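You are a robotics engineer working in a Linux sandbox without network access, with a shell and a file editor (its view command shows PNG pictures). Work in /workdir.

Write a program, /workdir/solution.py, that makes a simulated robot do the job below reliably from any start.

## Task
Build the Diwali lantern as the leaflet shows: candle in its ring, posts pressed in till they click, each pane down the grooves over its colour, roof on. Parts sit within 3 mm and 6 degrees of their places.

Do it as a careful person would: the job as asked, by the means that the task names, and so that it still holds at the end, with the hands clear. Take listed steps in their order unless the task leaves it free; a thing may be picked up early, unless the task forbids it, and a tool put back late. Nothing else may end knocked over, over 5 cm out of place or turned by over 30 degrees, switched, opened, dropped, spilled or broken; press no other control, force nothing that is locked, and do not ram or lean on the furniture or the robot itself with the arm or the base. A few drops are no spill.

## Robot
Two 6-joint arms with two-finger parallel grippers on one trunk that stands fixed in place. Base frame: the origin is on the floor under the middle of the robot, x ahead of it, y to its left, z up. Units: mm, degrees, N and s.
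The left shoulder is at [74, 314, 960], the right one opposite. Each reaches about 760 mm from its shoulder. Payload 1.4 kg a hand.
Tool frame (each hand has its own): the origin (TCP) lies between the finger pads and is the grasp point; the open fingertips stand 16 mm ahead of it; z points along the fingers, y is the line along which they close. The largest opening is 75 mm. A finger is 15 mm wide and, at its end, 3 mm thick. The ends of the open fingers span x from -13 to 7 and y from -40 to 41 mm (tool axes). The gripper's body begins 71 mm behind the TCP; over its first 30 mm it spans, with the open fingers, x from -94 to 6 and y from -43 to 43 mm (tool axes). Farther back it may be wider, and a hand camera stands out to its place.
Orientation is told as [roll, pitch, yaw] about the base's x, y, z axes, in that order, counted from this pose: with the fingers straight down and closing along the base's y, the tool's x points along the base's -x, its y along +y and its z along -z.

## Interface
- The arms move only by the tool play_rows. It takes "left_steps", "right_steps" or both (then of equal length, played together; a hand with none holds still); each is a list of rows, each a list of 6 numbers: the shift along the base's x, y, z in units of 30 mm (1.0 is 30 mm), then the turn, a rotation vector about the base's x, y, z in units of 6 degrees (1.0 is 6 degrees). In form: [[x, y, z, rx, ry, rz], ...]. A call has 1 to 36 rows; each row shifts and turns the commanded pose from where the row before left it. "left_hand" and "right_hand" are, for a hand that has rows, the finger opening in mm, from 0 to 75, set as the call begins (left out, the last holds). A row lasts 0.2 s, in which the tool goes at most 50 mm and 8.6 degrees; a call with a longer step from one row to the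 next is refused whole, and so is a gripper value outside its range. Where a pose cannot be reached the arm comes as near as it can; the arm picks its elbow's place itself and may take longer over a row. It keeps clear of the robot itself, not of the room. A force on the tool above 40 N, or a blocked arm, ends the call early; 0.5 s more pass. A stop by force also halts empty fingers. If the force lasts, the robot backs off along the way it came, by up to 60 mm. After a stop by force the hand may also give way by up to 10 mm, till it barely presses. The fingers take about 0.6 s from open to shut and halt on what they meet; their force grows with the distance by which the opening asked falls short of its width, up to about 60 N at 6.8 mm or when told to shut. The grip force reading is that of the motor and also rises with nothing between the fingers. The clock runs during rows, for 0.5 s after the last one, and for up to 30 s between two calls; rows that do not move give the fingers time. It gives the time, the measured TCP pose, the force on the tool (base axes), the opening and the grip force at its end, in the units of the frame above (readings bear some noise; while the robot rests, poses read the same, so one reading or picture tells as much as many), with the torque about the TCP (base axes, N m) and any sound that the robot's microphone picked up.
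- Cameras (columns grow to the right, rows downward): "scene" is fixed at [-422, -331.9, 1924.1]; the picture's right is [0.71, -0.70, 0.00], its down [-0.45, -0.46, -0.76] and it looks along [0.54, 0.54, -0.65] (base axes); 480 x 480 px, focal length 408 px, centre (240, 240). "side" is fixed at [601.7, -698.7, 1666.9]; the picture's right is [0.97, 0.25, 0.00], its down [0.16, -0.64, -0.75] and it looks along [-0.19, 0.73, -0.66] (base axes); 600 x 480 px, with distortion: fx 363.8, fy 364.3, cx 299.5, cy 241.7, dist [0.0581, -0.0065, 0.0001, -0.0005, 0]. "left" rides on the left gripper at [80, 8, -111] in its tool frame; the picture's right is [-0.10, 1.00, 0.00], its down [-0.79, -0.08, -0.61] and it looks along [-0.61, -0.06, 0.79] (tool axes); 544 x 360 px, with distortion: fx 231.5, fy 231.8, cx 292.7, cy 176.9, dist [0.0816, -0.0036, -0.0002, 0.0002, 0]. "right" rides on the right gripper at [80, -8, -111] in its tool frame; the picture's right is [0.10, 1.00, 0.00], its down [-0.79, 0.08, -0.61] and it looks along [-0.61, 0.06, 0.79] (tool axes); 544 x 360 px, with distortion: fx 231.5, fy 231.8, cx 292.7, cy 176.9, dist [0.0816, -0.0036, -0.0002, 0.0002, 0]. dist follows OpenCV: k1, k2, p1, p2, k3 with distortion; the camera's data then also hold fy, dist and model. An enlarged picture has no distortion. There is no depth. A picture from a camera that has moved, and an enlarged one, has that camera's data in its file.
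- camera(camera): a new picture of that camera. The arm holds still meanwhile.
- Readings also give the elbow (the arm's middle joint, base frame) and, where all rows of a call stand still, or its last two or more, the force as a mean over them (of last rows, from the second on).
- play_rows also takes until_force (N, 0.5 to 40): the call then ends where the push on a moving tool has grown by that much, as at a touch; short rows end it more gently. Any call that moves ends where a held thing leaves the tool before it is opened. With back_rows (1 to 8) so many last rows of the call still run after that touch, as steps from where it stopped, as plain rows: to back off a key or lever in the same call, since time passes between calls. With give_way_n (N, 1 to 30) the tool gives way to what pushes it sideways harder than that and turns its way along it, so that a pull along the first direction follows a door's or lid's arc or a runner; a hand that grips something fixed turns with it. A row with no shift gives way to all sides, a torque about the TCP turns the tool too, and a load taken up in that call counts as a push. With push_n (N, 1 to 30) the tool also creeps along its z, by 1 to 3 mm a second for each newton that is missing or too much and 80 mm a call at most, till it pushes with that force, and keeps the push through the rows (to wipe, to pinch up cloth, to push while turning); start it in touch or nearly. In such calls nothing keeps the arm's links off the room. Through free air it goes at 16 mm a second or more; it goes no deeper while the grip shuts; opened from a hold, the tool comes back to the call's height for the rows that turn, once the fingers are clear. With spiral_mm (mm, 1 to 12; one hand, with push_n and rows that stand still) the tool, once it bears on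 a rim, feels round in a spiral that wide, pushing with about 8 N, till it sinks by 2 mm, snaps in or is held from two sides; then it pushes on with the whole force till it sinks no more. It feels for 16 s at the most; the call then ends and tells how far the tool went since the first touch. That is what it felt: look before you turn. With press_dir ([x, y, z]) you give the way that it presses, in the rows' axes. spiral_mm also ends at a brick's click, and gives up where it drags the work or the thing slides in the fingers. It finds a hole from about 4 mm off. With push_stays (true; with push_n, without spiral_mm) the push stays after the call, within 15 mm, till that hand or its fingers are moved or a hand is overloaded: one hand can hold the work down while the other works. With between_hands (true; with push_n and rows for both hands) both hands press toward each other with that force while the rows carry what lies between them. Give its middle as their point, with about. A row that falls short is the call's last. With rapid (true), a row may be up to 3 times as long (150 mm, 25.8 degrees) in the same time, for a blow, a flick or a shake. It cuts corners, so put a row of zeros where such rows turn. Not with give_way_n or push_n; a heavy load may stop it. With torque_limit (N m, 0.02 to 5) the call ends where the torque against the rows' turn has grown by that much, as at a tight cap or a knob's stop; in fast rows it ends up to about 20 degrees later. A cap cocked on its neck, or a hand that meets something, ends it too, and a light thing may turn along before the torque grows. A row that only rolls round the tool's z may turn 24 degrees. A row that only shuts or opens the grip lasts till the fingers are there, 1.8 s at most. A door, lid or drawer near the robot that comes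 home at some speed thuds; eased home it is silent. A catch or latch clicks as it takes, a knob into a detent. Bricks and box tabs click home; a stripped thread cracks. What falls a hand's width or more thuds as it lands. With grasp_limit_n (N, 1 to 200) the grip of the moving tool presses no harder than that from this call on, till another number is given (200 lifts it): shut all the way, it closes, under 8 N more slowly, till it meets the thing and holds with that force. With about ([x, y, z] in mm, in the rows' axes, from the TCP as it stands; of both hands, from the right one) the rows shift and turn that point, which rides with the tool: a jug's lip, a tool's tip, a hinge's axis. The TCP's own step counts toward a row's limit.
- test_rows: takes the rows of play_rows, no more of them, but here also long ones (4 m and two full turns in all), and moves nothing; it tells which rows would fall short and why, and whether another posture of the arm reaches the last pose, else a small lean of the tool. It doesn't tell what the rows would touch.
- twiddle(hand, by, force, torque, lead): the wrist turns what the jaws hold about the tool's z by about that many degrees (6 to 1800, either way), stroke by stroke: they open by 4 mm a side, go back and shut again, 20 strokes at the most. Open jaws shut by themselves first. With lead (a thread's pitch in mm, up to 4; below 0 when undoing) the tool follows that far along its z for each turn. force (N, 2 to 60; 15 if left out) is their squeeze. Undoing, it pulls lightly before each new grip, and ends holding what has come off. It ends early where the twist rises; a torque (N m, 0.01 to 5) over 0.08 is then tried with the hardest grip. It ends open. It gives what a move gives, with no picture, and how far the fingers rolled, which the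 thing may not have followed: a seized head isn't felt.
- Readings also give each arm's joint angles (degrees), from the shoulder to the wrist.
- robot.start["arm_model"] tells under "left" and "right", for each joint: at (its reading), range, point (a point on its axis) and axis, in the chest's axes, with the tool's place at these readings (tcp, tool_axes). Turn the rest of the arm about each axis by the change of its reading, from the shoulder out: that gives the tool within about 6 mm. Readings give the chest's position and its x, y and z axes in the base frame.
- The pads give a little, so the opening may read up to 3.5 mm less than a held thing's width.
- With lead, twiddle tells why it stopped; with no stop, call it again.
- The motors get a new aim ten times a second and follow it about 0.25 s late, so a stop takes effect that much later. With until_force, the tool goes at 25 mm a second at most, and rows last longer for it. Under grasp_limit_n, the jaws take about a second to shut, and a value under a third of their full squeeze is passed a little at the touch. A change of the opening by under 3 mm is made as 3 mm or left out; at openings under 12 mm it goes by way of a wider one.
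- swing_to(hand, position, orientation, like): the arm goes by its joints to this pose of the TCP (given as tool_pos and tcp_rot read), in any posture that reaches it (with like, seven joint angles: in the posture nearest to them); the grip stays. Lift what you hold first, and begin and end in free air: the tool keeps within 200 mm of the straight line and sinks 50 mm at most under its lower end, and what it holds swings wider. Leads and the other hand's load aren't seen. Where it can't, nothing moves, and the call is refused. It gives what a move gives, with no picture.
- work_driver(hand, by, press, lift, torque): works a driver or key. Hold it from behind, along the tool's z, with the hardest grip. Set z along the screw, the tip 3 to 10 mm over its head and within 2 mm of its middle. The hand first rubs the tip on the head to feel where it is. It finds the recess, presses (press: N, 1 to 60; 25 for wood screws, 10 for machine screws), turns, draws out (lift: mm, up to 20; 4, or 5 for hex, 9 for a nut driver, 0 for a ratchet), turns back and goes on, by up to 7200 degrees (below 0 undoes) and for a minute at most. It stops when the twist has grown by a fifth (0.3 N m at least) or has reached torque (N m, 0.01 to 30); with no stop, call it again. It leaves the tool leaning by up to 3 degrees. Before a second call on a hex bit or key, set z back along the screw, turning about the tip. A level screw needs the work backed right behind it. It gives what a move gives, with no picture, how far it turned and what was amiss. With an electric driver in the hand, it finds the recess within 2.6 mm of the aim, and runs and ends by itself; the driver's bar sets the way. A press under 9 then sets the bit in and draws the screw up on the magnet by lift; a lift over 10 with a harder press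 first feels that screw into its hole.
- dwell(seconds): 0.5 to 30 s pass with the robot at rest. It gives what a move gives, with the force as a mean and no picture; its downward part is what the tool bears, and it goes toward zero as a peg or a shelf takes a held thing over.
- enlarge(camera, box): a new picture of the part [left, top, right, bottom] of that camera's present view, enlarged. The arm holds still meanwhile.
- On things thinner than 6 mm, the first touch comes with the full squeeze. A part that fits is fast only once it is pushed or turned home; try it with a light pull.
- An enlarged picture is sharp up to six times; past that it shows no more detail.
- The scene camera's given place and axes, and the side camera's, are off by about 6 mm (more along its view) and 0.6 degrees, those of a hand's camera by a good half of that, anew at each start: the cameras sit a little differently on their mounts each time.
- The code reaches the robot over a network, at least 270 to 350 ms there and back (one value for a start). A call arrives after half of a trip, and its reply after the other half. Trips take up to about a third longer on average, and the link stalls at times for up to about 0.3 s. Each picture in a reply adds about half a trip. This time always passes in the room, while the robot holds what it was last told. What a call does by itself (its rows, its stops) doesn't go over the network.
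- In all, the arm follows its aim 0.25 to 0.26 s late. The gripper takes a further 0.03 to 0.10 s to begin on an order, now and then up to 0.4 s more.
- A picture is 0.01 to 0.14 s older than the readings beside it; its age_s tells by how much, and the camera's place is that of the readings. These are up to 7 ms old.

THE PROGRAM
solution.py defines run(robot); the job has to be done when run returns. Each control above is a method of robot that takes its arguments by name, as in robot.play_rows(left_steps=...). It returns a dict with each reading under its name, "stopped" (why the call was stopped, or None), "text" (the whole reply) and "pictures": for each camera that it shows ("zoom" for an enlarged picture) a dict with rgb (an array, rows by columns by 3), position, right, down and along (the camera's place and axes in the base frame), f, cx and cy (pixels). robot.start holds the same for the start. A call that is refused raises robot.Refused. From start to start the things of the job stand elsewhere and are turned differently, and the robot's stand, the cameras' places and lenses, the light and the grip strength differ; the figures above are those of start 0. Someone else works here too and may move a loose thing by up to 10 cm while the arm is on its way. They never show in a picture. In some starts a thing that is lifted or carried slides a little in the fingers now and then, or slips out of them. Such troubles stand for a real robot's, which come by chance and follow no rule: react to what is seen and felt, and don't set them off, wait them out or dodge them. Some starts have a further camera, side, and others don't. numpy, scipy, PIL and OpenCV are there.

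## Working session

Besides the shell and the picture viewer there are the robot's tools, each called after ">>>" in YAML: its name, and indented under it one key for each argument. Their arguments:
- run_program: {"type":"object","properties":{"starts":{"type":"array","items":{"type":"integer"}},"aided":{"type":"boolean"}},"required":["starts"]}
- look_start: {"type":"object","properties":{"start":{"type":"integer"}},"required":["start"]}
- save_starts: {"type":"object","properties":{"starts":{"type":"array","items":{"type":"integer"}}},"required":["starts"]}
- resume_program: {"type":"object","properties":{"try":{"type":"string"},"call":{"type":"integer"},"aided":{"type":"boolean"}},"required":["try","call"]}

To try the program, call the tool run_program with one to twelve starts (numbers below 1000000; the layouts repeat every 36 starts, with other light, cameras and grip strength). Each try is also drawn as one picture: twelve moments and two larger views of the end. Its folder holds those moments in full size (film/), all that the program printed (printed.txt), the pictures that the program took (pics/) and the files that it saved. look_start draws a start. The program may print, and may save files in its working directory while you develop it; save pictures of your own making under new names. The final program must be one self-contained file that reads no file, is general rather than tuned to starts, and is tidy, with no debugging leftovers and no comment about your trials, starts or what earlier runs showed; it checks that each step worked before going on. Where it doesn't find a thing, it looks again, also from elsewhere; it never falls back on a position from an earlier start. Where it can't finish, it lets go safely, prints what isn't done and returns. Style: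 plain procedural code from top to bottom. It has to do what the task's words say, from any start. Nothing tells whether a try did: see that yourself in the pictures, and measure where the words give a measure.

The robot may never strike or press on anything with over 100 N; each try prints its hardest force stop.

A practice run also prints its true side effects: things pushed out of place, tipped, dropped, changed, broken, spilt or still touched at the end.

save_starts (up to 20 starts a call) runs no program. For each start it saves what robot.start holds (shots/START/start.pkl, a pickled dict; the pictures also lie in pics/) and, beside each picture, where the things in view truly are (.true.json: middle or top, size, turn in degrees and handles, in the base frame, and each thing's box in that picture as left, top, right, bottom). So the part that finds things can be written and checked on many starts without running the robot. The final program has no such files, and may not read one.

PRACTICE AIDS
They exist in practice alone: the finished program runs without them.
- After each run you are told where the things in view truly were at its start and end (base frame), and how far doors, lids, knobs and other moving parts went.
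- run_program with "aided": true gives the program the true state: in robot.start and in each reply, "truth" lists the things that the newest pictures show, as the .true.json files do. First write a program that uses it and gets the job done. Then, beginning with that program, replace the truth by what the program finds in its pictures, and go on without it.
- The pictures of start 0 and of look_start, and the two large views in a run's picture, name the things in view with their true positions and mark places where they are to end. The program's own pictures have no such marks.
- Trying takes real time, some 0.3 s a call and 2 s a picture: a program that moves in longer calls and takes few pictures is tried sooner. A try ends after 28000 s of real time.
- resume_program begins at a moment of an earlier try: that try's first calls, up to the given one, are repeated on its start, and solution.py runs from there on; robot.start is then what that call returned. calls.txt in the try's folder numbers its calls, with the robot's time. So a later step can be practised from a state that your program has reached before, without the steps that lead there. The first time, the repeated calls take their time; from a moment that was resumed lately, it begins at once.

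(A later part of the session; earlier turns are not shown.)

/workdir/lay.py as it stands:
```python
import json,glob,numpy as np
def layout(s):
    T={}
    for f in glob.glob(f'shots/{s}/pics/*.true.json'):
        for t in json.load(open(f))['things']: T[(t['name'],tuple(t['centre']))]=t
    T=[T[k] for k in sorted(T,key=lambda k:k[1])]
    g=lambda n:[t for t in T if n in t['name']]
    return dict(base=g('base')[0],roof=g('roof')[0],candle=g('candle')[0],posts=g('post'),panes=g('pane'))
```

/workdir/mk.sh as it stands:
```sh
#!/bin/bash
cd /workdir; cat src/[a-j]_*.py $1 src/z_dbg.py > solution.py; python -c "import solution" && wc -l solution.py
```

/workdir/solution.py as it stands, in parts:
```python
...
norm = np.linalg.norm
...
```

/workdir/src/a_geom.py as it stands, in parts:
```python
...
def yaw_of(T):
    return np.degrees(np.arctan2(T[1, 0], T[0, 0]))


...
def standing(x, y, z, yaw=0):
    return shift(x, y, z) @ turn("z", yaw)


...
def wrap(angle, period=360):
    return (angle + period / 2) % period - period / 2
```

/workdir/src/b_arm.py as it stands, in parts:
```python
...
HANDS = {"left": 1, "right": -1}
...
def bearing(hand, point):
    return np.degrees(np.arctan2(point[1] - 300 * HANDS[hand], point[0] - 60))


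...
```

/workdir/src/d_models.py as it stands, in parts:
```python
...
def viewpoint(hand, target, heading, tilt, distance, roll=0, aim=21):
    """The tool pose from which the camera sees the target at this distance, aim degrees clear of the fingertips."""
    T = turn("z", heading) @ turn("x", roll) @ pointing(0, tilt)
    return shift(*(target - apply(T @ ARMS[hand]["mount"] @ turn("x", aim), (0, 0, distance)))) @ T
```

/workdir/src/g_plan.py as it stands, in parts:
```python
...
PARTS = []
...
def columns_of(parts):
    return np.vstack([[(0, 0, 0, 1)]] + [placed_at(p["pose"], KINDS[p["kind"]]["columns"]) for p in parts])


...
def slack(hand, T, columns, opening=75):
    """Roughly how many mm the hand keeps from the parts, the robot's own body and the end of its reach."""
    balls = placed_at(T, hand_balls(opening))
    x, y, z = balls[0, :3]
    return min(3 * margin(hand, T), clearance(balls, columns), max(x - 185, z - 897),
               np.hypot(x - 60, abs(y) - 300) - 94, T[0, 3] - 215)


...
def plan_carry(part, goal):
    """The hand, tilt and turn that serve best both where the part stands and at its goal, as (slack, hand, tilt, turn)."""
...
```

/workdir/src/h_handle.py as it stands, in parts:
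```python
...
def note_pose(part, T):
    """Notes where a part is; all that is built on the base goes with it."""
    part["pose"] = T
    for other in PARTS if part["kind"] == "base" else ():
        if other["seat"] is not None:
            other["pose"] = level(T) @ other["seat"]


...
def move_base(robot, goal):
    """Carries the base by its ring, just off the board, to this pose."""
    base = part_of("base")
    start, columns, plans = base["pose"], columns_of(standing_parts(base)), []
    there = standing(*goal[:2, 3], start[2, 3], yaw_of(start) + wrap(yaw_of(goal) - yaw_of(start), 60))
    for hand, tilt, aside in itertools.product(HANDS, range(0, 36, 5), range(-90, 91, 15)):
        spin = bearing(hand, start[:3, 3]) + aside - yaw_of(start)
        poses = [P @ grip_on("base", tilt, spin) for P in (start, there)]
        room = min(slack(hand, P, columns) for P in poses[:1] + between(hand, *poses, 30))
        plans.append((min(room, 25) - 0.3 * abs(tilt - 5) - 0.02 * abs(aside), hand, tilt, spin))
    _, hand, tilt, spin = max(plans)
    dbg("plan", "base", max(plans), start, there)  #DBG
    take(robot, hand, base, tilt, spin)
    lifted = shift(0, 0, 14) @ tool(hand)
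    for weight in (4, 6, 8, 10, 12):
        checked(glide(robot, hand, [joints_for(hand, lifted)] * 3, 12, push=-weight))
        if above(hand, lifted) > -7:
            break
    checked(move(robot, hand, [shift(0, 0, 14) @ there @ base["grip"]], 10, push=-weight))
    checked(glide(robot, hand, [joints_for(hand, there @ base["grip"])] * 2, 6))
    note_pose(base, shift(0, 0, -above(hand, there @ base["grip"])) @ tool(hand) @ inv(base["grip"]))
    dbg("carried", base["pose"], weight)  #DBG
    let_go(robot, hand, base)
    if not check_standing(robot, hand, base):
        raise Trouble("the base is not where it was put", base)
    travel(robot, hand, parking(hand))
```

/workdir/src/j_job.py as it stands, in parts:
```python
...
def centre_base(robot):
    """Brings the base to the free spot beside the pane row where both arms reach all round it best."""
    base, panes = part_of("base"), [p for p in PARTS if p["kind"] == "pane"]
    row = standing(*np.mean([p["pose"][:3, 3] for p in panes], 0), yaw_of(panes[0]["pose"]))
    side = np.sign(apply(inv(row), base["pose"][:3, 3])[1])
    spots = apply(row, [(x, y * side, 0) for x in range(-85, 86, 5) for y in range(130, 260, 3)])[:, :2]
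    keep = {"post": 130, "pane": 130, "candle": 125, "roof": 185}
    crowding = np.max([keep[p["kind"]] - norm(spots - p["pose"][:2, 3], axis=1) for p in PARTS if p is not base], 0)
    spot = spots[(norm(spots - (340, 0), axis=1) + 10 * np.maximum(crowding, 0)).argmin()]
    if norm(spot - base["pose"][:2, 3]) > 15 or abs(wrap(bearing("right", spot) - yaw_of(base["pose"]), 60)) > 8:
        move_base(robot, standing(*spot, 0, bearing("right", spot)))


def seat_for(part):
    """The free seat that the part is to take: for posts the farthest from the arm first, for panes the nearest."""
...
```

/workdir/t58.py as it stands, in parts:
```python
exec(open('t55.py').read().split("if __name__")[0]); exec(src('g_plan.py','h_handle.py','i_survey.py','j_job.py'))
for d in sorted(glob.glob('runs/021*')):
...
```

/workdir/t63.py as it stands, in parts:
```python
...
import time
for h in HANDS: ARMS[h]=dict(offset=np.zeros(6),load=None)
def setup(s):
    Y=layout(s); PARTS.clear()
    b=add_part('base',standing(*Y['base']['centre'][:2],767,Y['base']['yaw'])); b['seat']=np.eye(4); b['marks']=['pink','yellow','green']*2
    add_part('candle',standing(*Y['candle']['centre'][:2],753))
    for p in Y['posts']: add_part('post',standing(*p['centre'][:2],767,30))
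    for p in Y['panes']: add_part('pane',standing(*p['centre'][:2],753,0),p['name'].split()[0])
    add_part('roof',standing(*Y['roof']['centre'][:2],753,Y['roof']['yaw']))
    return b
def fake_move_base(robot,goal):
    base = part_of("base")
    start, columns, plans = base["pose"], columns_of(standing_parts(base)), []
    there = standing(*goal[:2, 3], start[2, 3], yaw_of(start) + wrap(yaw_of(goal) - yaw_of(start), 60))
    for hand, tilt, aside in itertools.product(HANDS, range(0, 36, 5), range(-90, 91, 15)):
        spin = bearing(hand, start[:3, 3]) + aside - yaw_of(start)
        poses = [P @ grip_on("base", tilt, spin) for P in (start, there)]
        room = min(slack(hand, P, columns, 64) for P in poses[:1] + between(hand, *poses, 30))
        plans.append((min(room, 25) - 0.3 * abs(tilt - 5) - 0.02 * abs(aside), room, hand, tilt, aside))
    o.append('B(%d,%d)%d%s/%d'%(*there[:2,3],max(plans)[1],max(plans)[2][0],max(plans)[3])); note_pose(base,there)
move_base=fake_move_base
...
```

```bash
cd /workdir && cat > t65.py <<'E'
exec(open('t63.py').read().split("if __name__=='__main__'")[0])
for s in map(int,sys.argv[1:]):
  for dy in (0,8,16):
    for dyaw in (-12,0,12):
        b=setup(s); o=[]; centre_base(None); P=b['pose']; spot=P[:2,3]+(0,dy); note_pose(b,standing(*spot,767,bearing('right',spot)+dyaw)); R=[]
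        for kind in ("candle", "post", "pane", "roof"):
            o.append('|')
            for part in sorted((p for p in PARTS if p["kind"] == kind), key=lambda p: p["pose"][0, 3] - 0.3 * p["pose"][1, 3]):
                seat=seat_for(part); room,hand,tilt,spin=plan_carry(part,b['pose']@seat); o.append('%d%s%d'%(room,hand[0],tilt)); part['seat']=seat; part['pose']=b['pose']@seat; R.append(room)
        print(s,dy,dyaw,'min %.0f'%min(R),' '.join(o),flush=True)
E
(python t65.py 0 3 25 > /tmp/a.txt &  python t65.py 34 4 10 > /tmp/b.txt; wait); cat /tmp/a.txt /tmp/b.txt
```

```text
0 0 -12 min 5 B(386,44)48l/5 | 14l20 | 8l20 14l20 8l20 14l20 8l20 14l20 | 5r15 4l25 8r20 11r45 14r30 14r35 | 14r25
0 0 0 min -1 B(386,44)48l/5 | 14l20 | 8l20 14l20 6l20 14l20 8l20 14l20 | 2r20 0r30 14r35 14r35 14r30 14r35 | 14r20
0 0 12 min 0 B(386,44)48l/5 | 14l20 | 8l20 14l25 8l20 14l20 8l20 14l20 | 13r40 0r20 14l25 14r35 14r30 14r45 | 14r25
0 8 -12 min 8 B(386,44)48l/5 | 14l20 | 8l20 14l20 8l20 14l20 8l20 14l20 | 12r20 10l25 14r25 13r45 14r35 14r35 | 14r25
0 8 0 min 6 B(386,44)48l/5 | 14l20 | 8l20 14l20 8l20 14l20 8l20 14l20 | 8r20 6r30 14r35 14r40 14r35 14r40 | 14r25
0 8 12 min 5 B(386,44)48l/5 | 14l20 | 8l20 14l20 8l20 14l20 8l20 14l20 | 14r30 5r20 14l25 14r35 14r35 13r45 | 14r25
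0 16 -12 min 8 B(386,44)48l/5 | 14l20 | 8l20 14l20 8l20 14l20 8l20 14l20 | 14r20 14l25 14r25 13r50 14r35 13r35 | 14r25
0 16 0 min 8 B(386,44)48l/5 | 14l20 | 8l20 14l20 8l20 14l20 8l20 14l20 | 14r20 12r35 14r35 14r40 14r35 14r40 | 14r25
0 16 12 min 8 B(386,44)48l/5 | 14l20 | 8l20 14l20 8l20 14l20 8l20 14l20 | 14r20 12r25 14l25 13r35 14r35 13r50 | 14r25
3 0 -12 min 2 B(338,42)35l/5 | 14l5 | 9l15 14l20 9l15 14l20 8l20 14l20 | 14r20 5l25 2r15 9r35 14r25 14r25 | 14r20
3 0 0 min -0 B(338,42)35l/5 | 14l5 | 9l15 11l20 9l15 14l20 8l20 14l20 | 14r20 2r20 0r20 11r30 14r25 14r30 | 14r20
3 0 12 min -1 B(338,42)35l/5 | 14l5 | 9l15 7l20 11l10 14l20 8l20 14l20 | 14r20 10r25 -1l20 8r25 14r25 14r35 | 14r20
3 8 -12 min 8 B(338,42)35l/5 | 14l5 | 9l15 14l20 9l15 14l20 8l20 14l20 | 14r20 10l25 8r15 13r35 14r25 14r25 | 14r20
3 8 0 min 6 B(338,42)35l/5 | 14l5 | 9l15 14l20 9l15 14l20 8l20 14l20 | 14r20 10r25 5r20 14r30 14r25 14r30 | 14r20
3 8 12 min 6 B(338,42)35l/5 | 14l5 | 9l15 13l20 11l10 14l20 8l20 14l20 | 14r20 11r20 6l25 9r25 14r25 13r35 | 14r20
3 16 -12 min 8 B(338,42)35l/5 | 14l5 | 9l15 14l20 11l10 14l20 8l20 14l20 | 14r20 10l25 14r20 14r40 14r30 14r30 | 14r20
3 16 0 min 8 B(338,42)35l/5 | 14l5 | 9l15 14l20 11l10 14l20 8l20 14l20 | 14r20 10r25 11r25 14r30 14r30 14r30 | 14r20
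3 16 12 min 8 B(338,42)35l/5 | 14l5 | 9l15 14l20 11l10 14l20 8l20 14l20 | 14r20 14r20 14l30 10r30 14r30 14r40 | 14r20
25 0 -12 min 5 B(436,44)25l/5 | 14l20 | 8l20 14l20 8l20 14l20 8l20 14l20 | 8r15 5l25 5r25 12l45 14r40 14r45 | 14r30
25 0 0 min -2 B(436,44)25l/5 | 14l20 | 8l20 14l20 8l20 14l20 8l20 14l20 | 3r20 -2r35 14r45 10r50 14r40 13r50 | 14r30
25 0 12 min 0 B(436,44)25l/5 | 14l20 | 8l25 14l20 8l20 14l20 8l20 14l20 | 14r50 0r25 8l35 14r45 14r40 0r55 | 14r30
25 8 -12 min 8 B(436,44)25l/5 | 14l20 | 8l20 14l20 8l20 14l20 8l20 14l20 | 14r20 9l25 13r30 14l45 14r40 14r45 | 14r30
25 8 0 min 6 B(436,44)25l/5 | 14l20 | 8l20 14l20 8l20 14l20 8l20 14l20 | 11r20 6r40 14r45 13r50 14r40 13r50 | 14r30
25 8 12 min -22 B(436,44)25l/5 | 14l20 | 8l20 14l20 8l20 14l20 8l20 14l20 | 11r25 4r25 11l35 14r45 14r40 -21l20 | 14r30
25 16 -12 min 8 B(436,44)25l/5 | 14l20 | 8l20 14l20 8l20 14l20 8l20 14l20 | 14r20 14l25 14r30 14l45 14r40 14r45 | 14r30
25 16 0 min 8 B(436,44)25l/5 | 14l20 | 8l20 14l20 8l20 14l20 8l20 14l20 | 14r20 13r45 14r45 12r50 14r40 12r50 | 14r30
25 16 12 min -22 B(436,44)25l/5 | 14l20 | 8l20 14l20 8l20 14l20 8l20 14l20 | 14r20 11r30 14l35 14r45 14r40 -21l20 | 14r30
34 0 -12 min 0 B(341,44)33l/5 | 14l20 | 10l15 14l20 8l20 14l20 8l20 14l20 | 5r20 0l20 11r15 12r35 14r25 14r25 | 14r20
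34 0 0 min -0 B(341,44)33l/5 | 14l20 | 10l15 11l20 8l20 14l20 8l20 14l20 | 2r20 0r20 14r25 14r30 14r25 14r30 | 14r20
34 0 12 min -1 B(341,44)33l/5 | 14l20 | 10l15 7l20 8l20 14l20 8l20 14l20 | 10r25 -1r20 7l25 14r25 14r25 14r35 | 14r20
34 8 -12 min 7 B(341,44)33l/5 | 14l20 | 10l15 14l20 8l20 14l20 8l20 14l20 | 12r20 6l25 14r20 14r40 14r25 14r30 | 14r20
34 8 0 min 4 B(341,44)33l/5 | 14l20 | 10l15 14l20 8l20 14l20 8l20 14l20 | 9r20 3r20 14r30 14r30 14r25 14r30 | 14r20
34 8 12 min 7 B(341,44)33l/5 | 14l20 | 10l15 13l20 8l20 14l20 8l20 14l20 | 11r20 6r20 9l25 14r30 14r25 14r40 | 14r20
34 16 -12 min 8 B(341,44)33l/5 | 14l20 | 10l15 14l20 8l20 14l20 8l20 14l20 | 14r20 14l30 14r20 14r40 14r30 14r30 | 14r20
34 16 0 min 8 B(341,44)33l/5 | 14l20 | 10l15 14l20 8l20 14l20 8l20 14l20 | 14r20 12r30 14r30 14r30 14r30 14r30 | 14r20
34 16 12 min 8 B(341,44)33l/5 | 14l20 | 10l15 14l20 8l20 14l20 8l20 14l20 | 14r20 14r20 14l25 14r30 14r30 14r40 | 14r20
4 0 -12 min 8 B(386,0)30r/15 | 14l20 | 9l20 14l20 8l20 14l20 8l20 14l20 | 13r20 8l30 10r20 14r35 14r25 14r25 | 14r20
4 0 0 min 5 B(386,0)30r/15 | 14l20 | 9l20 14l20 8l20 14l20 8l20 14l20 | 9r20 4r20 14r25 14r30 14r25 14r30 | 14r20
4 0 12 min 4 B(386,0)30r/15 | 14l20 | 9l20 14l20 8l20 14l20 8l20 14l20 | 9r25 4r20 7l40 14r25 14r25 14r35 | 14r20
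4 8 -12 min 8 B(386,0)30r/15 | 14l20 | 9l20 14l20 8l20 14l20 8l20 14l20 | 14r20 14l35 14r20 14r40 14r25 14r25 | 14r20
4 8 0 min 8 B(386,0)30r/15 | 14l20 | 9l20 14l20 8l20 14l20 8l20 14l20 | 14r20 11r25 13r25 14r30 14r25 14r30 | 14r20
4 8 12 min 8 B(386,0)30r/15 | 14l20 | 9l20 14l20 8l20 14l20 8l20 14l20 | 14r20 11r20 11l40 14r25 14r25 14r40 | 14r20
4 16 -12 min 8 B(386,0)30r/15 | 14l20 | 9l20 14l20 8l20 14l20 8l20 14l20 | 14r20 14l30 14r20 14r40 14r30 14r30 | 14r20
4 16 0 min 8 B(386,0)30r/15 | 14l20 | 9l20 14l20 8l20 14l20 8l20 14l20 | 14r20 14r30 14r30 14r30 14r30 14r30 | 14r20
4 16 12 min 8 B(386,0)30r/15 | 14l20 | 9l20 14l20 8l20 14l20 8l20 14l20 | 14r20 14r20 14l40 14r30 14r30 14r40 | 14r20
10 0 -12 min 8 B(436,0)26l/5 | 14l20 | 8l25 14l25 8l20 14l20 8l20 13l20 | 14r20 9l40 8r20 13r50 14r35 14r35 | 14r25
10 0 0 min 6 B(436,0)26l/5 | 14l20 | 14l45 14l25 8l20 14l20 8l20 13l20 | 9r20 6r30 14r35 14r40 14r35 14r40 | 14r25
10 0 12 min 4 B(436,0)26l/5 | 14l20 | 14l45 14l20 8l20 14l20 8l20 13l20 | 8r25 4r25 6l50 14r35 14r35 13r50 | 14r25
10 8 -12 min 8 B(436,0)26l/5 | 14l20 | 8l25 14l25 8l20 14l20 8l20 13l20 | 14r20 14l40 14r25 13r50 14r35 14r40 | 14r25
10 8 0 min 8 B(436,0)26l/5 | 14l20 | 8l25 14l25 8l20 14l20 8l20 13l20 | 14r20 12r35 14r35 14r40 14r35 14r40 | 14r25
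10 8 12 min 8 B(436,0)26l/5 | 14l20 | 14l45 14l20 8l20 14l20 8l20 13l20 | 13r20 11r25 11l50 14r40 14r35 13r50 | 14r25
10 16 -12 min 8 B(436,0)26l/5 | 14l20 | 8l25 14l25 8l20 14l20 8l20 13l20 | 14r20 14l40 14r25 13r50 14r35 14r40 | 14r25
10 16 0 min 8 B(436,0)26l/5 | 14l20 | 8l25 14l20 8l20 14l20 8l20 13l20 | 14r20 14r40 14r40 14r45 14r35 14r45 | 14r25
10 16 12 min 8 B(436,0)26l/5 | 14l20 | 8l25 14l20 8l20 14l20 8l20 13l20 | 14r20 14r25 14l50 14r40 14r35 13r50 | 14r25
```

```bash
cd /workdir && cat > sub.py <<'E'
def sub(f,a,b):
    s=open('/workdir/src/'+f).read(); assert s.count(a)==1,(f,a,s.count(a)); open('/workdir/src/'+f,'w').write(s.replace(a,b))
E
python - <<'E'
from sub import sub
sub('j_job.py','"post": 130, "pane": 130,','"post": 130, "pane": 147,')
sub('j_job.py','''    if norm(spot - base["pose"][:2, 3]) > 15 or abs(wrap(bearing("right", spot) - yaw_of(base["pose"]), 60)) > 8:
        move_base(robot, standing(*spot, 0, bearing("right", spot)))''','''    yaw = bearing("right", spot) - 5
    if norm(spot - base["pose"][:2, 3]) > 10 or abs(wrap(yaw - yaw_of(base["pose"]), 60)) > 7:
        move_base(robot, standing(*spot, 0, yaw))''')
sub('h_handle.py','''room = min(slack(hand, P, columns) for P in poses[:1]''','''room = min(slack(hand, P, columns, 64) for P in poses[:1]''')
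E
(python t63.py $(seq 0 17) > /tmp/a.txt &  python t63.py $(seq 18 35) > /tmp/b.txt; wait); cat /tmp/a.txt /tmp/b.txt
cat > t66.py <<'E'
exec(open('t63.py').read().split("if __name__=='__main__'")[0])
for s in range(36):
    b=setup(s)['pose'][:3,3]; o=[]
    for hand in HANDS:
        poses=[]
        for distance in range(300, 600, 45):
            tried = [viewpoint(hand, b, bearing(hand, b) + d, tilt, distance, roll)
                 for d, tilt, roll in itertools.product((-35, -18, 0, 18, 35), (5, 20, 35), (-12, 12))]
            poses += [T for T in tried if slack(hand, T, columns_of([])) > 8 and T[2, 3] > b[2] + 180]
            if distance > 300 and len(poses) > 16: break
        o+=[distance,len(poses)]
    print(s,b[:2],o,end=';  ')
E
python t66.py; ./mk.sh
```

```text
0 B(386,62)55l/5 | 14l20 | 8l20 14l20 8l20 14l20 8l20 14l20 | 14r30 14r20 14l25 14r35 14r40 14r45 | 14r25 4s
1 B(386,62)37l/5 | 14l20 | 8l20 14l20 8l20 14l20 8l20 14l20 | 14r30 14r20 14l25 14r35 14r40 14r45 | 14r25 4s
2 B(341,-31)28l/5 | 14l15 | 14l20 14l20 14l20 14l20 8l20 14l20 | 8r10 14r20 14r20 14r20 14r20 14r20 | 14r20 3s
3 B(338,60)26l/5 | 14l5 | 9l15 14l20 11l10 14l20 8l20 14l20 | 10l25 11r20 14r20 14r30 14r35 14r30 | 14r20 3s
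4 B(386,12)30r/15 | 14l20 | 9l20 14l20 8l20 14l20 8l20 14l20 | 6r35 13r20 14r20 14r30 14r35 14r25 | 14r20 4s
5 B(436,1)26r/5 | 14l20 | 8l25 14l25 8l20 14l20 8l20 14l25 | 14r30 14r20 12r50 14r35 14r40 14r40 | 14r25 3s
6 B(386,-31)52r/5 | 14l20 | 14l25 14l20 13l35 14l20 8l20 14l20 | 14r20 14r20 14r30 14r20 14r25 14r25 | 14r20 3s
7 B(436,-31)28r/5 | 12l10 | 14l30 14l30 8l20 14l20 8l25 14l30 | 4r35 14r25 14r20 14r30 14r35 14r30 | 14r20 3s
8 B(434,1)36l/5 | 14l20 | 8l25 14l25 8l20 14l20 8l20 13l20 | 14r30 14r20 13r50 14r35 13r35 14r40 | 14r25 4s
9 B(383,-35)28r/10 | 13l10 | 14l25 14l20 14l35 14l20 8l20 14l20 | 14r20 14r20 14r30 14r20 14r25 14r25 | 14r20 3s
10 B(436,12)30l/5 | 14l20 | 8l25 14l25 8l20 14l20 8l20 13l20 | 14l30 14r30 14r20 14r40 14r45 14r35 | 14r25 4s
11 B(384,0)32l/20 | 14l20 | 12l20 14l20 8l20 14l20 8l20 14l20 | 14r20 14r20 13r35 14r25 14r25 14r30 | 14r20 3s
12 B(386,12)31l/15 | 14l20 | 9l20 14l20 8l20 14l20 8l20 14l20 | 13r20 14r20 14r40 14r25 14r30 14r35 | 14r20 3s
13 B(436,-81)37r/5 | 14l20 | 14l40 14r20 14l45 14l25 8l25 14l30 | 11r30 14r20 14r20 14r25 14r30 14r30 | 14r20 3s
14 B(386,1)45l/5 | 14l10 | 14l20 14l20 8l20 14l20 8l20 14l20 | 14r20 14r20 14r40 14r25 14r30 14r30 | 14r20 3s
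15 B(436,-81)27r/5 | 14l20 | 14l40 14r20 14l45 14l25 8l25 14l30 | 11r30 14r20 14r20 14r25 14r30 14r30 | 14r20 3s
16 B(341,-81)36l/5 | 14l40 | 14l30 14l20 14l20 14l20 8l20 14l20 | 8r10 14r20 14r20 14r20 14r20 14r20 | 14r20 3s
17 B(386,12)32l/5 | 14l20 | 9l20 14l20 8l20 14l20 8l20 14l20 | 13r20 14r20 14r40 14r25 14r30 14r35 | 14r20 3s
18 B(436,12)37l/5 | 14l20 | 8l25 14l25 8l20 14l20 8l20 13l20 | 14r30 14r20 12r55 14r35 14r40 14r45 | 14r25 3s
19 B(341,1)52r/5 | 14l15 | 14l20 14l20 14l25 14l20 8l20 14l20 | 4r15 14r20 14r20 14r20 14r25 14r20 | 14r20 3s
20 B(436,1)35r/5 | 14l20 | 8l25 14l25 8l20 14l20 8l20 14l25 | 0r40 14r30 14r20 14r40 14r40 14r35 | 14r25 3s
21 B(341,12)27l/5 | 14l20 | 14l20 14l20 13l20 14l20 8l20 14l20 | 8r15 8r25 14r20 14r25 14r20 14r25 | 9r25 3s
22 B(436,12)32l/5 | 14l20 | 8l25 14l25 8l20 14l20 8l20 13l20 | 14r30 14r20 12r55 14r35 14r40 14r45 | 14r25 4s
23 B(386,12)28l/5 | 14l20 | 9l20 14l20 8l20 14l20 8l20 14l20 | 6r35 13r20 14r20 14r30 14r35 14r25 | 14r20 3s
24 B(341,-81)36r/5 | 14l20 | 14l30 14l20 14l20 14l20 8l20 14l20 | 8r10 14r20 14r20 14r20 14r20 14r20 | 14r20 3s
25 B(436,62)25l/5 | 14l20 | 8l20 14l20 8l20 14l20 8l20 14l20 | 14l25 13r35 14r20 13r50 3r55 14r40 | 14r30 3s
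26 B(386,1)33r/20 | 14l20 | 14l20 14l20 8l20 14l20 8l20 14l20 | 14r20 12r35 14r20 14r30 14r25 14r30 | 14r20 3s
27 B(341,-78)30l/5 | 3l5 | 14l30 14l20 14l20 14l20 14l25 14l20 | 1r0 8r10 14r20 14r20 14r20 14r20 | 14r20 3s
28 B(386,12)30l/5 | 14l10 | 9l20 14l20 8l20 14l20 8l20 14l20 | 14r20 14r40 13r20 14r35 14r25 14r30 | 14r20 3s
29 B(341,12)27r/5 | 14l-5 | 14l20 14l20 13l20 14l20 8l20 14l20 | 8r15 14r20 14r30 14r20 14r25 14r25 | 8r15 3s
30 B(436,-81)28r/5 | 14l20 | 14l40 14r20 14l45 14l25 8l25 14l30 | 14r20 14r20 14r35 14r25 14r25 14r30 | 14r20 3s
31 B(386,-31)28r/5 | 14l20 | 14l25 14l20 13l35 14l20 8l20 14l20 | 14r20 14r30 14r20 14r25 14r20 14r25 | 14r20 3s
32 B(341,1)64l/5 | 14l15 | 14l20 14l20 14l25 14l20 8l20 14l20 | 11r15 13r25 14r20 14r25 14r20 14r20 | 14r20 3s
33 B(341,-31)37r/5 | 13l5 | 14l20 14l20 14l20 14l20 8l20 14l20 | 8r10 14r20 14r20 14r20 14r20 14r20 | 14r20 3s
34 B(341,62)45l/5 | 14l20 | 10l15 14l20 8l20 14l20 8l20 14l20 | 10r20 14r20 14r45 14r30 14r30 14r35 | 14r20 3s
35 B(436,12)38l/5 | 14l10 | 8l25 14l25 8l20 14l20 8l20 13l20 | 14r30 14r20 12r55 14r35 14r40 14r45 | 14r25 3s
1503 solution.pyTraceback (most recent call last):
  File "/workdir/t66.py", line 7, in <module>
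    tried = [viewpoint(hand, b, bearing(hand, b) + d, tilt, distance, roll)
             ~~~~~~~~~^^^^^^^^^^^^^^^^^^^^^^^^^^^^^^^^^^^^^^^^^^^^^^^^^^^^^
  File "<string>", line 537, in viewpoint
KeyError: 'mount'
```

```bash
cd /workdir && sed -i "s/^for h in HANDS: ARMS\[h\]=dict(offset=np.zeros(6),load=None)/for h,side in HANDS.items(): ARMS[h]=dict(offset=np.zeros(6),load=None,mount=shift(80.5, 7.9 * side, -110.6) @ turn('z', 90 + 5.6 * side) @ turn('x', -37.74))/" t63.py && python t66.py
```

```text
0 [423.  85.] [390, 33, 390, 24];  1 [494. 148.] [390, 34, 435, 26];  2 [445.   0.] [390, 28, 390, 28];  3 [320. 122.] [390, 24, 390, 21];  4 [491.  10.] [390, 25, 390, 24];  5 [467. -29.] [390, 24, 390, 28];  6 [428. -64.] [390, 26, 390, 34];  7 [417. -43.] [390, 28, 390, 34];  8 [491.  90.] [390, 28, 390, 22];  9 [478.  -7.] [390, 26, 390, 26];  10 [446.  73.] [390, 34, 390, 24];  11 [511.  -8.] [390, 23, 390, 24];  12 [504.  35.] [390, 26, 390, 22];  13 [469. -84.] [390, 22, 390, 34];  14 [424.  33.] [390, 34, 390, 28];  15 [488. -95.] [390, 22, 390, 28];  16 [355. -79.] [390, 24, 390, 31];  17 [480.  84.] [390, 28, 390, 22];  18 [454.  87.] [390, 34, 390, 22];  19 [322. -16.] [390, 25, 390, 27];  20 [432. -17.] [390, 28, 390, 29];  21 [309.  55.] [390, 23, 390, 23];  22 [501. 100.] [390, 28, 390, 19];  23 [399.  69.] [390, 32, 390, 27];  24 [443. -54.] [390, 25, 390, 34];  25 [526. 128.] [390, 28, 435, 21];  26 [520. -14.] [390, 22, 390, 24];  27 [309. -75.] [390, 24, 390, 23];  28 [416.  78.] [390, 32, 390, 25];  29 [284.  68.] [390, 19, 390, 20];  30 [481. -78.] [390, 22, 390, 28];  31 [441. -64.] [390, 24, 390, 34];  32 [323.  24.] [390, 27, 390, 25];  33 [333. -50.] [390, 28, 390, 28];  34 [457. 132.] [390, 34, 390, 22];  35 [450.  25.] [390, 28, 390, 26];  
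```

>>> run_program:
  starts: [1,2,5,9,10,12]

```text
start 1: the program ran to its end; ended at 1196 s after 745 calls; force stops 0; side effects: none; picture: runs/026_start1/film.png
truly, at the start (base frame, mm): lantern base middle [494.0, 148.0, 764.0], turned 93.0 degrees; battery candle middle [393.0, 400.0, 784.0], turned 145.0 degrees; pink lantern pane middle [346.0, -86.0, 807.0], turned -90.0 degrees; yellow lantern pane middle [446.0, -86.0, 807.0], turned -90.0 degrees; green lantern pane middle [496.0, -86.0, 807.0], turned -90.0 degrees; pink lantern pane middle [546.0, -86.0, 807.0], turned -90.0 degrees; yellow lantern pane middle [596.0, -86.0, 807.0], turned -90.0 degrees; green lantern pane middle [396.0, -86.0, 807.0], turned -90.0 degrees; lantern roof middle [501.0, -252.0, 790.0], turned 30.0 degrees; lantern post middle [401.0, 249.0, 818.0], turned -90.0 degrees; lantern post middle [471.0, 249.0, 818.0], turned -90.0 degrees; lantern post middle [541.0, 249.0, 818.0], turned -90.0 degrees; lantern post middle [401.0, 309.0, 818.0], turned -90.0 degrees; lantern post middle [471.0, 309.0, 818.0], turned -90.0 degrees; lantern post middle [541.0, 309.0, 818.0], turned -90.0 degrees; teacloth middle [495.0, 583.0, 768.0], its own corners [[462.0, 568.0, 745.0], [531.0, 512.0, 746.0], [575.0, 652.0, 746.0], [405.0, 635.0, 746.0]], 29% lying open
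truly, at the end (base frame, mm): lantern base middle [383.0, 69.0, 764.0], turned 102.0 degrees; battery candle middle [383.0, 69.0, 798.0], turned 96.0 degrees; pink lantern pane middle [326.0, 88.0, 821.0], turned -107.0 degrees; yellow lantern pane middle [338.0, 28.0, 821.0], turned -48.0 degrees; green lantern pane middle [371.0, 128.0, 821.0], turned 12.0 degrees; pink lantern pane middle [441.0, 49.0, 821.0], turned -108.0 degrees; yellow lantern pane middle [589.0, -65.0, 774.0], turned -103.0 degrees; green lantern pane middle [396.0, 9.0, 821.0], turned 13.0 degrees; lantern roof middle [501.0, -252.0, 790.0], turned 30.0 degrees; lantern post middle [452.0, 84.0, 818.0], turned -78.0 degrees; lantern post middle [405.0, 135.0, 818.0], turned -78.0 degrees; lantern post middle [336.0, 121.0, 818.0], turned -78.0 degrees; lantern post middle [430.0, 17.0, 818.0], turned -78.0 degrees; lantern post middle [362.0, 2.0, 818.0], turned -78.0 degrees; lantern post middle [315.0, 54.0, 818.0], turned -78.0 degrees; teacloth middle [495.0, 583.0, 768.0], its own corners [[462.0, 568.0, 745.0], [531.0, 512.0, 746.0], [575.0, 652.0, 746.0], [405.0, 635.0, 746.0]], 29% lying open
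Trying again: the pane would not go in
Trying again: the pane would not go in
Trying again: the pane would not go in
Trying again: the pane would not go in
Trying again: the pane would not go in
Stopped: the pane would not go in. Not done: pane, roof.

start 2: the program ran to its end; ended at 758 s after 441 calls; force stops 0; side effects: none; picture: runs/026_start2/film.png
truly, at the start (base frame, mm): lantern base middle [445.0, 0.0, 764.0], turned -85.0 degrees; battery candle middle [357.0, 238.0, 784.0], turned 45.0 degrees; pink lantern pane middle [296.0, -236.0, 807.0], turned -90.0 degrees; yellow lantern pane middle [396.0, -236.0, 807.0], turned -90.0 degrees; green lantern pane middle [446.0, -236.0, 807.0], turned -90.0 degrees; pink lantern pane middle [496.0, -236.0, 807.0], turned -90.0 degrees; yellow lantern pane middle [546.0, -236.0, 807.0], turned -90.0 degrees; green lantern pane middle [346.0, -236.0, 807.0], turned -90.0 degrees; lantern roof middle [458.0, -404.0, 790.0], turned 45.0 degrees; lantern post middle [351.0, 99.0, 818.0], turned -90.0 degrees; lantern post middle [421.0, 99.0, 818.0], turned -90.0 degrees; lantern post middle [491.0, 99.0, 818.0], turned -90.0 degrees; lantern post middle [351.0, 159.0, 818.0], turned -90.0 degrees; lantern post middle [421.0, 159.0, 818.0], turned -90.0 degrees; lantern post middle [491.0, 159.0, 818.0], turned -90.0 degrees; teacloth middle [445.0, 433.0, 768.0], its own corners [[412.0, 418.0, 745.0], [481.0, 362.0, 746.0], [525.0, 502.0, 746.0], [355.0, 485.0, 746.0]], 29% lying open
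truly, at the end (base frame, mm): lantern base middle [349.0, -28.0, 764.0], turned -80.0 degrees; battery candle middle [349.0, -28.0, 798.0], turned -6.0 degrees; pink lantern pane middle [293.0, -7.0, 821.0], turned -110.0 degrees; yellow lantern pane middle [303.0, -68.0, 821.0], turned -50.0 degrees; green lantern pane middle [339.0, 32.0, 821.0], turned 10.0 degrees; pink lantern pane middle [406.0, -49.0, 821.0], turned -110.0 degrees; yellow lantern pane middle [396.0, 11.0, 821.0], turned -49.0 degrees; green lantern pane middle [360.0, -88.0, 821.0], turned 10.0 degrees; lantern roof middle [350.0, -28.0, 907.0], turned 100.0 degrees; lantern post middle [418.0, -16.0, 818.0], turned -80.0 degrees; lantern post middle [373.0, 38.0, 818.0], turned -80.0 degrees; lantern post middle [304.0, 25.0, 818.0], turned -140.0 degrees; lantern post middle [395.0, -82.0, 818.0], turned -80.0 degrees; lantern post middle [326.0, -94.0, 818.0], turned -80.0 degrees; lantern post middle [281.0, -40.0, 818.0], turned -140.0 degrees; teacloth middle [445.0, 433.0, 768.0], its own corners [[412.0, 418.0, 745.0], [481.0, 362.0, 746.0], [525.0, 502.0, 746.0], [355.0, 485.0, 746.0]], 29% lying open
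The lantern is built.

start 5: the program ran to its end; ended at 753 s after 440 calls; force stops 0; side effects: none; picture: runs/026_start5/film.png
truly, at the start (base frame, mm): lantern base middle [467.0, -29.0, 764.0], turned -81.0 degrees; battery candle middle [419.0, 323.0, 784.0], turned -56.0 degrees; pink lantern pane middle [396.0, -186.0, 807.0], turned -90.0 degrees; yellow lantern pane middle [496.0, -186.0, 807.0], turned -90.0 degrees; green lantern pane middle [546.0, -186.0, 807.0], turned -90.0 degrees; pink lantern pane middle [596.0, -186.0, 807.0], turned -90.0 degrees; yellow lantern pane middle [646.0, -186.0, 807.0], turned -90.0 degrees; green lantern pane middle [446.0, -186.0, 807.0], turned -90.0 degrees; lantern roof middle [554.0, -346.0, 790.0], turned 131.0 degrees; lantern post middle [451.0, 149.0, 818.0], turned -90.0 degrees; lantern post middle [521.0, 149.0, 818.0], turned -90.0 degrees; lantern post middle [591.0, 149.0, 818.0], turned -90.0 degrees; lantern post middle [451.0, 209.0, 818.0], turned -90.0 degrees; lantern post middle [521.0, 209.0, 818.0], turned -90.0 degrees; lantern post middle [591.0, 209.0, 818.0], turned -90.0 degrees; teacloth middle [545.0, 483.0, 768.0], its own corners [[512.0, 468.0, 745.0], [581.0, 412.0, 746.0], [625.0, 552.0, 746.0], [455.0, 535.0, 746.0]], 29% lying open
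truly, at the end (base frame, mm): lantern base middle [443.0, -3.0, 764.0], turned -86.0 degrees; battery candle middle [443.0, -4.0, 798.0], turned -97.0 degrees; pink lantern pane middle [388.0, 23.0, 821.0], turned -116.0 degrees; yellow lantern pane middle [392.0, -37.0, 821.0], turned -56.0 degrees; green lantern pane middle [438.0, 57.0, 821.0], turned 4.0 degrees; pink lantern pane middle [498.0, -30.0, 821.0], turned -116.0 degrees; yellow lantern pane middle [493.0, 31.0, 821.0], turned -56.0 degrees; green lantern pane middle [447.0, -63.0, 821.0], turned 4.0 degrees; lantern roof middle [443.0, -3.0, 907.0], turned 154.0 degrees; lantern post middle [513.0, 2.0, 818.0], turned -86.0 degrees; lantern post middle [474.0, 60.0, 818.0], turned -86.0 degrees; lantern post middle [404.0, 55.0, 818.0], turned -86.0 degrees; lantern post middle [482.0, -61.0, 818.0], turned -26.0 degrees; lantern post middle [412.0, -66.0, 818.0], turned -145.0 degrees; lantern post middle [373.0, -8.0, 818.0], turned -146.0 degrees; teacloth middle [545.0, 483.0, 768.0], its own corners [[512.0, 468.0, 745.0], [581.0, 412.0, 746.0], [625.0, 552.0, 746.0], [455.0, 535.0, 746.0]], 29% lying open
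The lantern is built.

start 9: the program ran to its end; ended at 802 s after 462 calls; force stops 0; side effects: none; picture: runs/026_start9/film.png
truly, at the start (base frame, mm): lantern base middle [478.0, -7.0, 764.0], turned 96.0 degrees; battery candle middle [410.0, 223.0, 784.0], turned 151.0 degrees; pink lantern pane middle [343.0, -240.0, 807.0], turned -90.0 degrees; yellow lantern pane middle [443.0, -241.0, 807.0], turned -90.0 degrees; green lantern pane middle [493.0, -241.0, 807.0], turned -90.0 degrees; pink lantern pane middle [543.0, -241.0, 807.0], turned -90.0 degrees; yellow lantern pane middle [593.0, -241.0, 807.0], turned -90.0 degrees; green lantern pane middle [393.0, -241.0, 807.0], turned -90.0 degrees; lantern roof middle [407.0, -443.0, 790.0], turned 111.0 degrees; lantern post middle [399.0, 94.0, 818.0], turned -90.0 degrees; lantern post middle [469.0, 94.0, 818.0], turned -90.0 degrees; lantern post middle [539.0, 94.0, 818.0], turned -90.0 degrees; lantern post middle [399.0, 154.0, 818.0], turned -90.0 degrees; lantern post middle [469.0, 154.0, 818.0], turned -90.0 degrees; lantern post middle [539.0, 154.0, 818.0], turned -90.0 degrees; teacloth middle [495.0, 433.0, 768.0], its own corners [[462.0, 418.0, 745.0], [531.0, 362.0, 746.0], [575.0, 502.0, 746.0], [405.0, 485.0, 746.0]], 29% lying open
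truly, at the end (base frame, mm): lantern base middle [387.0, -39.0, 764.0], turned 94.0 degrees; battery candle middle [387.0, -39.0, 798.0], turned 82.0 degrees; pink lantern pane middle [332.0, -13.0, 821.0], turned -116.0 degrees; yellow lantern pane middle [337.0, -74.0, 821.0], turned -56.0 degrees; green lantern pane middle [382.0, 21.0, 821.0], turned 4.0 degrees; pink lantern pane middle [441.0, -66.0, 821.0], turned -115.0 degrees; yellow lantern pane middle [436.0, -5.0, 821.0], turned -56.0 degrees; green lantern pane middle [392.0, -99.0, 821.0], turned 4.0 degrees; lantern roof middle [386.0, -38.0, 907.0], turned 155.0 degrees; lantern post middle [456.0, -34.0, 818.0], turned -86.0 degrees; lantern post middle [417.0, 24.0, 818.0], turned -85.0 degrees; lantern post middle [347.0, 19.0, 818.0], turned -146.0 degrees; lantern post middle [426.0, -97.0, 818.0], turned -26.0 degrees; lantern post middle [356.0, -102.0, 818.0], turned -25.0 degrees; lantern post middle [317.0, -45.0, 818.0], turned -86.0 degrees; teacloth middle [495.0, 433.0, 768.0], its own corners [[462.0, 418.0, 745.0], [531.0, 362.0, 746.0], [575.0, 502.0, 746.0], [405.0, 485.0, 746.0]], 29% lying open
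Trying again: the roof is not where it was
The lantern is built.

start 10: the program ran to its end; ended at 273 s after 139 calls; force stops 0; side effects: none; picture: runs/026_start10/film.png
truly, at the start (base frame, mm): lantern base middle [446.0, 73.0, 764.0], turned 0.0 degrees; battery candle middle [424.0, 366.0, 784.0], turned -66.0 degrees; pink lantern pane middle [396.0, -136.0, 807.0], turned -90.0 degrees; yellow lantern pane middle [496.0, -136.0, 807.0], turned -90.0 degrees; green lantern pane middle [546.0, -136.0, 807.0], turned -90.0 degrees; pink lantern pane middle [596.0, -136.0, 807.0], turned -90.0 degrees; yellow lantern pane middle [646.0, -136.0, 807.0], turned -90.0 degrees; green lantern pane middle [446.0, -136.0, 807.0], turned -90.0 degrees; lantern roof middle [566.0, -294.0, 790.0], turned -46.0 degrees; lantern post middle [451.0, 199.0, 818.0], turned -90.0 degrees; lantern post middle [521.0, 199.0, 818.0], turned -90.0 degrees; lantern post middle [591.0, 199.0, 818.0], turned -90.0 degrees; lantern post middle [451.0, 259.0, 818.0], turned -90.0 degrees; lantern post middle [521.0, 259.0, 818.0], turned -90.0 degrees; lantern post middle [591.0, 259.0, 818.0], turned -90.0 degrees; cream parts board middle [521.0, 29.0, 759.0], turned -90.0 degrees
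truly, at the end (base frame, mm): lantern base middle [439.0, 10.0, 764.0], turned -25.0 degrees; battery candle middle [431.0, 392.0, 784.0], turned -65.0 degrees; pink lantern pane middle [396.0, -136.0, 807.0], turned -90.0 degrees; yellow lantern pane middle [496.0, -136.0, 807.0], turned -90.0 degrees; green lantern pane middle [546.0, -136.0, 807.0], turned -90.0 degrees; pink lantern pane middle [596.0, -136.0, 807.0], turned -90.0 degrees; yellow lantern pane middle [646.0, -136.0, 807.0], turned -90.0 degrees; green lantern pane middle [446.0, -136.0, 807.0], turned -90.0 degrees; lantern roof middle [566.0, -294.0, 790.0], turned -46.0 degrees; lantern post middle [451.0, 199.0, 818.0], turned -90.0 degrees; lantern post middle [521.0, 199.0, 818.0], turned -90.0 degrees; lantern post middle [591.0, 199.0, 818.0], turned -90.0 degrees; lantern post middle [451.0, 259.0, 818.0], turned -90.0 degrees; lantern post middle [521.0, 259.0, 818.0], turned -90.0 degrees; lantern post middle [591.0, 259.0, 818.0], turned -90.0 degrees; teacloth middle [545.0, 533.0, 768.0], its own corners [[512.0, 518.0, 745.0], [581.0, 462.0, 746.0], [625.0, 602.0, 746.0], [455.0, 585.0, 746.0]], 29% lying open
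Trying again: a move was cut short: the hand met something
Trying again: a move was cut short: the hand met something
Trying again: a move was cut short: the hand met something
Trying again: a move was cut short: the hand met something
Trying again: a move was cut short: the hand met something
Stopped: a move was cut short: the hand met something. Not done: candle, post, post, post, post, post, post, pane, pane, pane, pane, pane, pane, roof.

start 12: the program ran to its end; ended at 511 s after 290 calls; force stops 0; side effects: none; picture: runs/026_start12/film.png
truly, at the start (base frame, mm): lantern base middle [504.0, 35.0, 764.0], turned 111.0 degrees; battery candle middle [408.0, 379.0, 784.0], turned 100.0 degrees; pink lantern pane middle [346.0, -136.0, 807.0], turned -90.0 degrees; yellow lantern pane middle [446.0, -136.0, 807.0], turned -90.0 degrees; green lantern pane middle [496.0, -136.0, 807.0], turned -90.0 degrees; pink lantern pane middle [546.0, -136.0, 807.0], turned -90.0 degrees; yellow lantern pane middle [596.0, -136.0, 807.0], turned -90.0 degrees; green lantern pane middle [396.0, -136.0, 807.0], turned -90.0 degrees; lantern roof middle [353.0, -270.0, 790.0], turned 115.0 degrees; lantern post middle [401.0, 199.0, 818.0], turned -90.0 degrees; lantern post middle [471.0, 199.0, 818.0], turned -90.0 degrees; lantern post middle [541.0, 199.0, 818.0], turned -90.0 degrees; lantern post middle [401.0, 259.0, 818.0], turned -90.0 degrees; lantern post middle [471.0, 259.0, 818.0], turned -90.0 degrees; lantern post middle [541.0, 259.0, 818.0], turned -90.0 degrees; teacloth middle [495.0, 533.0, 768.0], its own corners [[462.0, 518.0, 745.0], [531.0, 462.0, 746.0], [575.0, 602.0, 746.0], [405.0, 585.0, 746.0]], 29% lying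 open
truly, at the end (base frame, mm): lantern base middle [405.0, 14.0, 764.0], turned 91.0 degrees; battery candle middle [406.0, 14.0, 798.0], turned 43.0 degrees; pink lantern pane middle [343.0, -136.0, 807.0], turned -90.0 degrees; yellow lantern pane middle [443.0, -136.0, 807.0], turned -90.0 degrees; green lantern pane middle [493.0, -136.0, 807.0], turned -90.0 degrees; pink lantern pane middle [543.0, -136.0, 807.0], turned -90.0 degrees; yellow lantern pane middle [593.0, -136.0, 807.0], turned -90.0 degrees; green lantern pane middle [393.0, -136.0, 807.0], turned -90.0 degrees; lantern roof middle [350.0, -270.0, 790.0], turned 115.0 degrees; lantern post middle [475.0, 15.0, 818.0], turned -89.0 degrees; lantern post middle [439.0, 75.0, 818.0], turned -30.0 degrees; lantern post middle [506.0, 66.0, 763.0], turned -136.0 degrees; lantern post middle [441.0, -46.0, 818.0], turned -30.0 degrees; lantern post middle [371.0, -47.0, 818.0], turned -89.0 degrees; lantern post middle [335.0, 13.0, 818.0], turned -90.0 degrees; teacloth middle [495.0, 533.0, 768.0], its own corners [[462.0, 518.0, 745.0], [531.0, 462.0, 746.0], [575.0, 602.0, 746.0], [405.0, 585.0, 746.0]], 29% lying open
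Trying again: a move was cut short: stopped in row 5 (left hand): the held thing left the tool; the commanded pose is now the measured one
Stopped: the post was not found again. Not done: post, pane, pane, pane, pane, pane, pane, roof.
```

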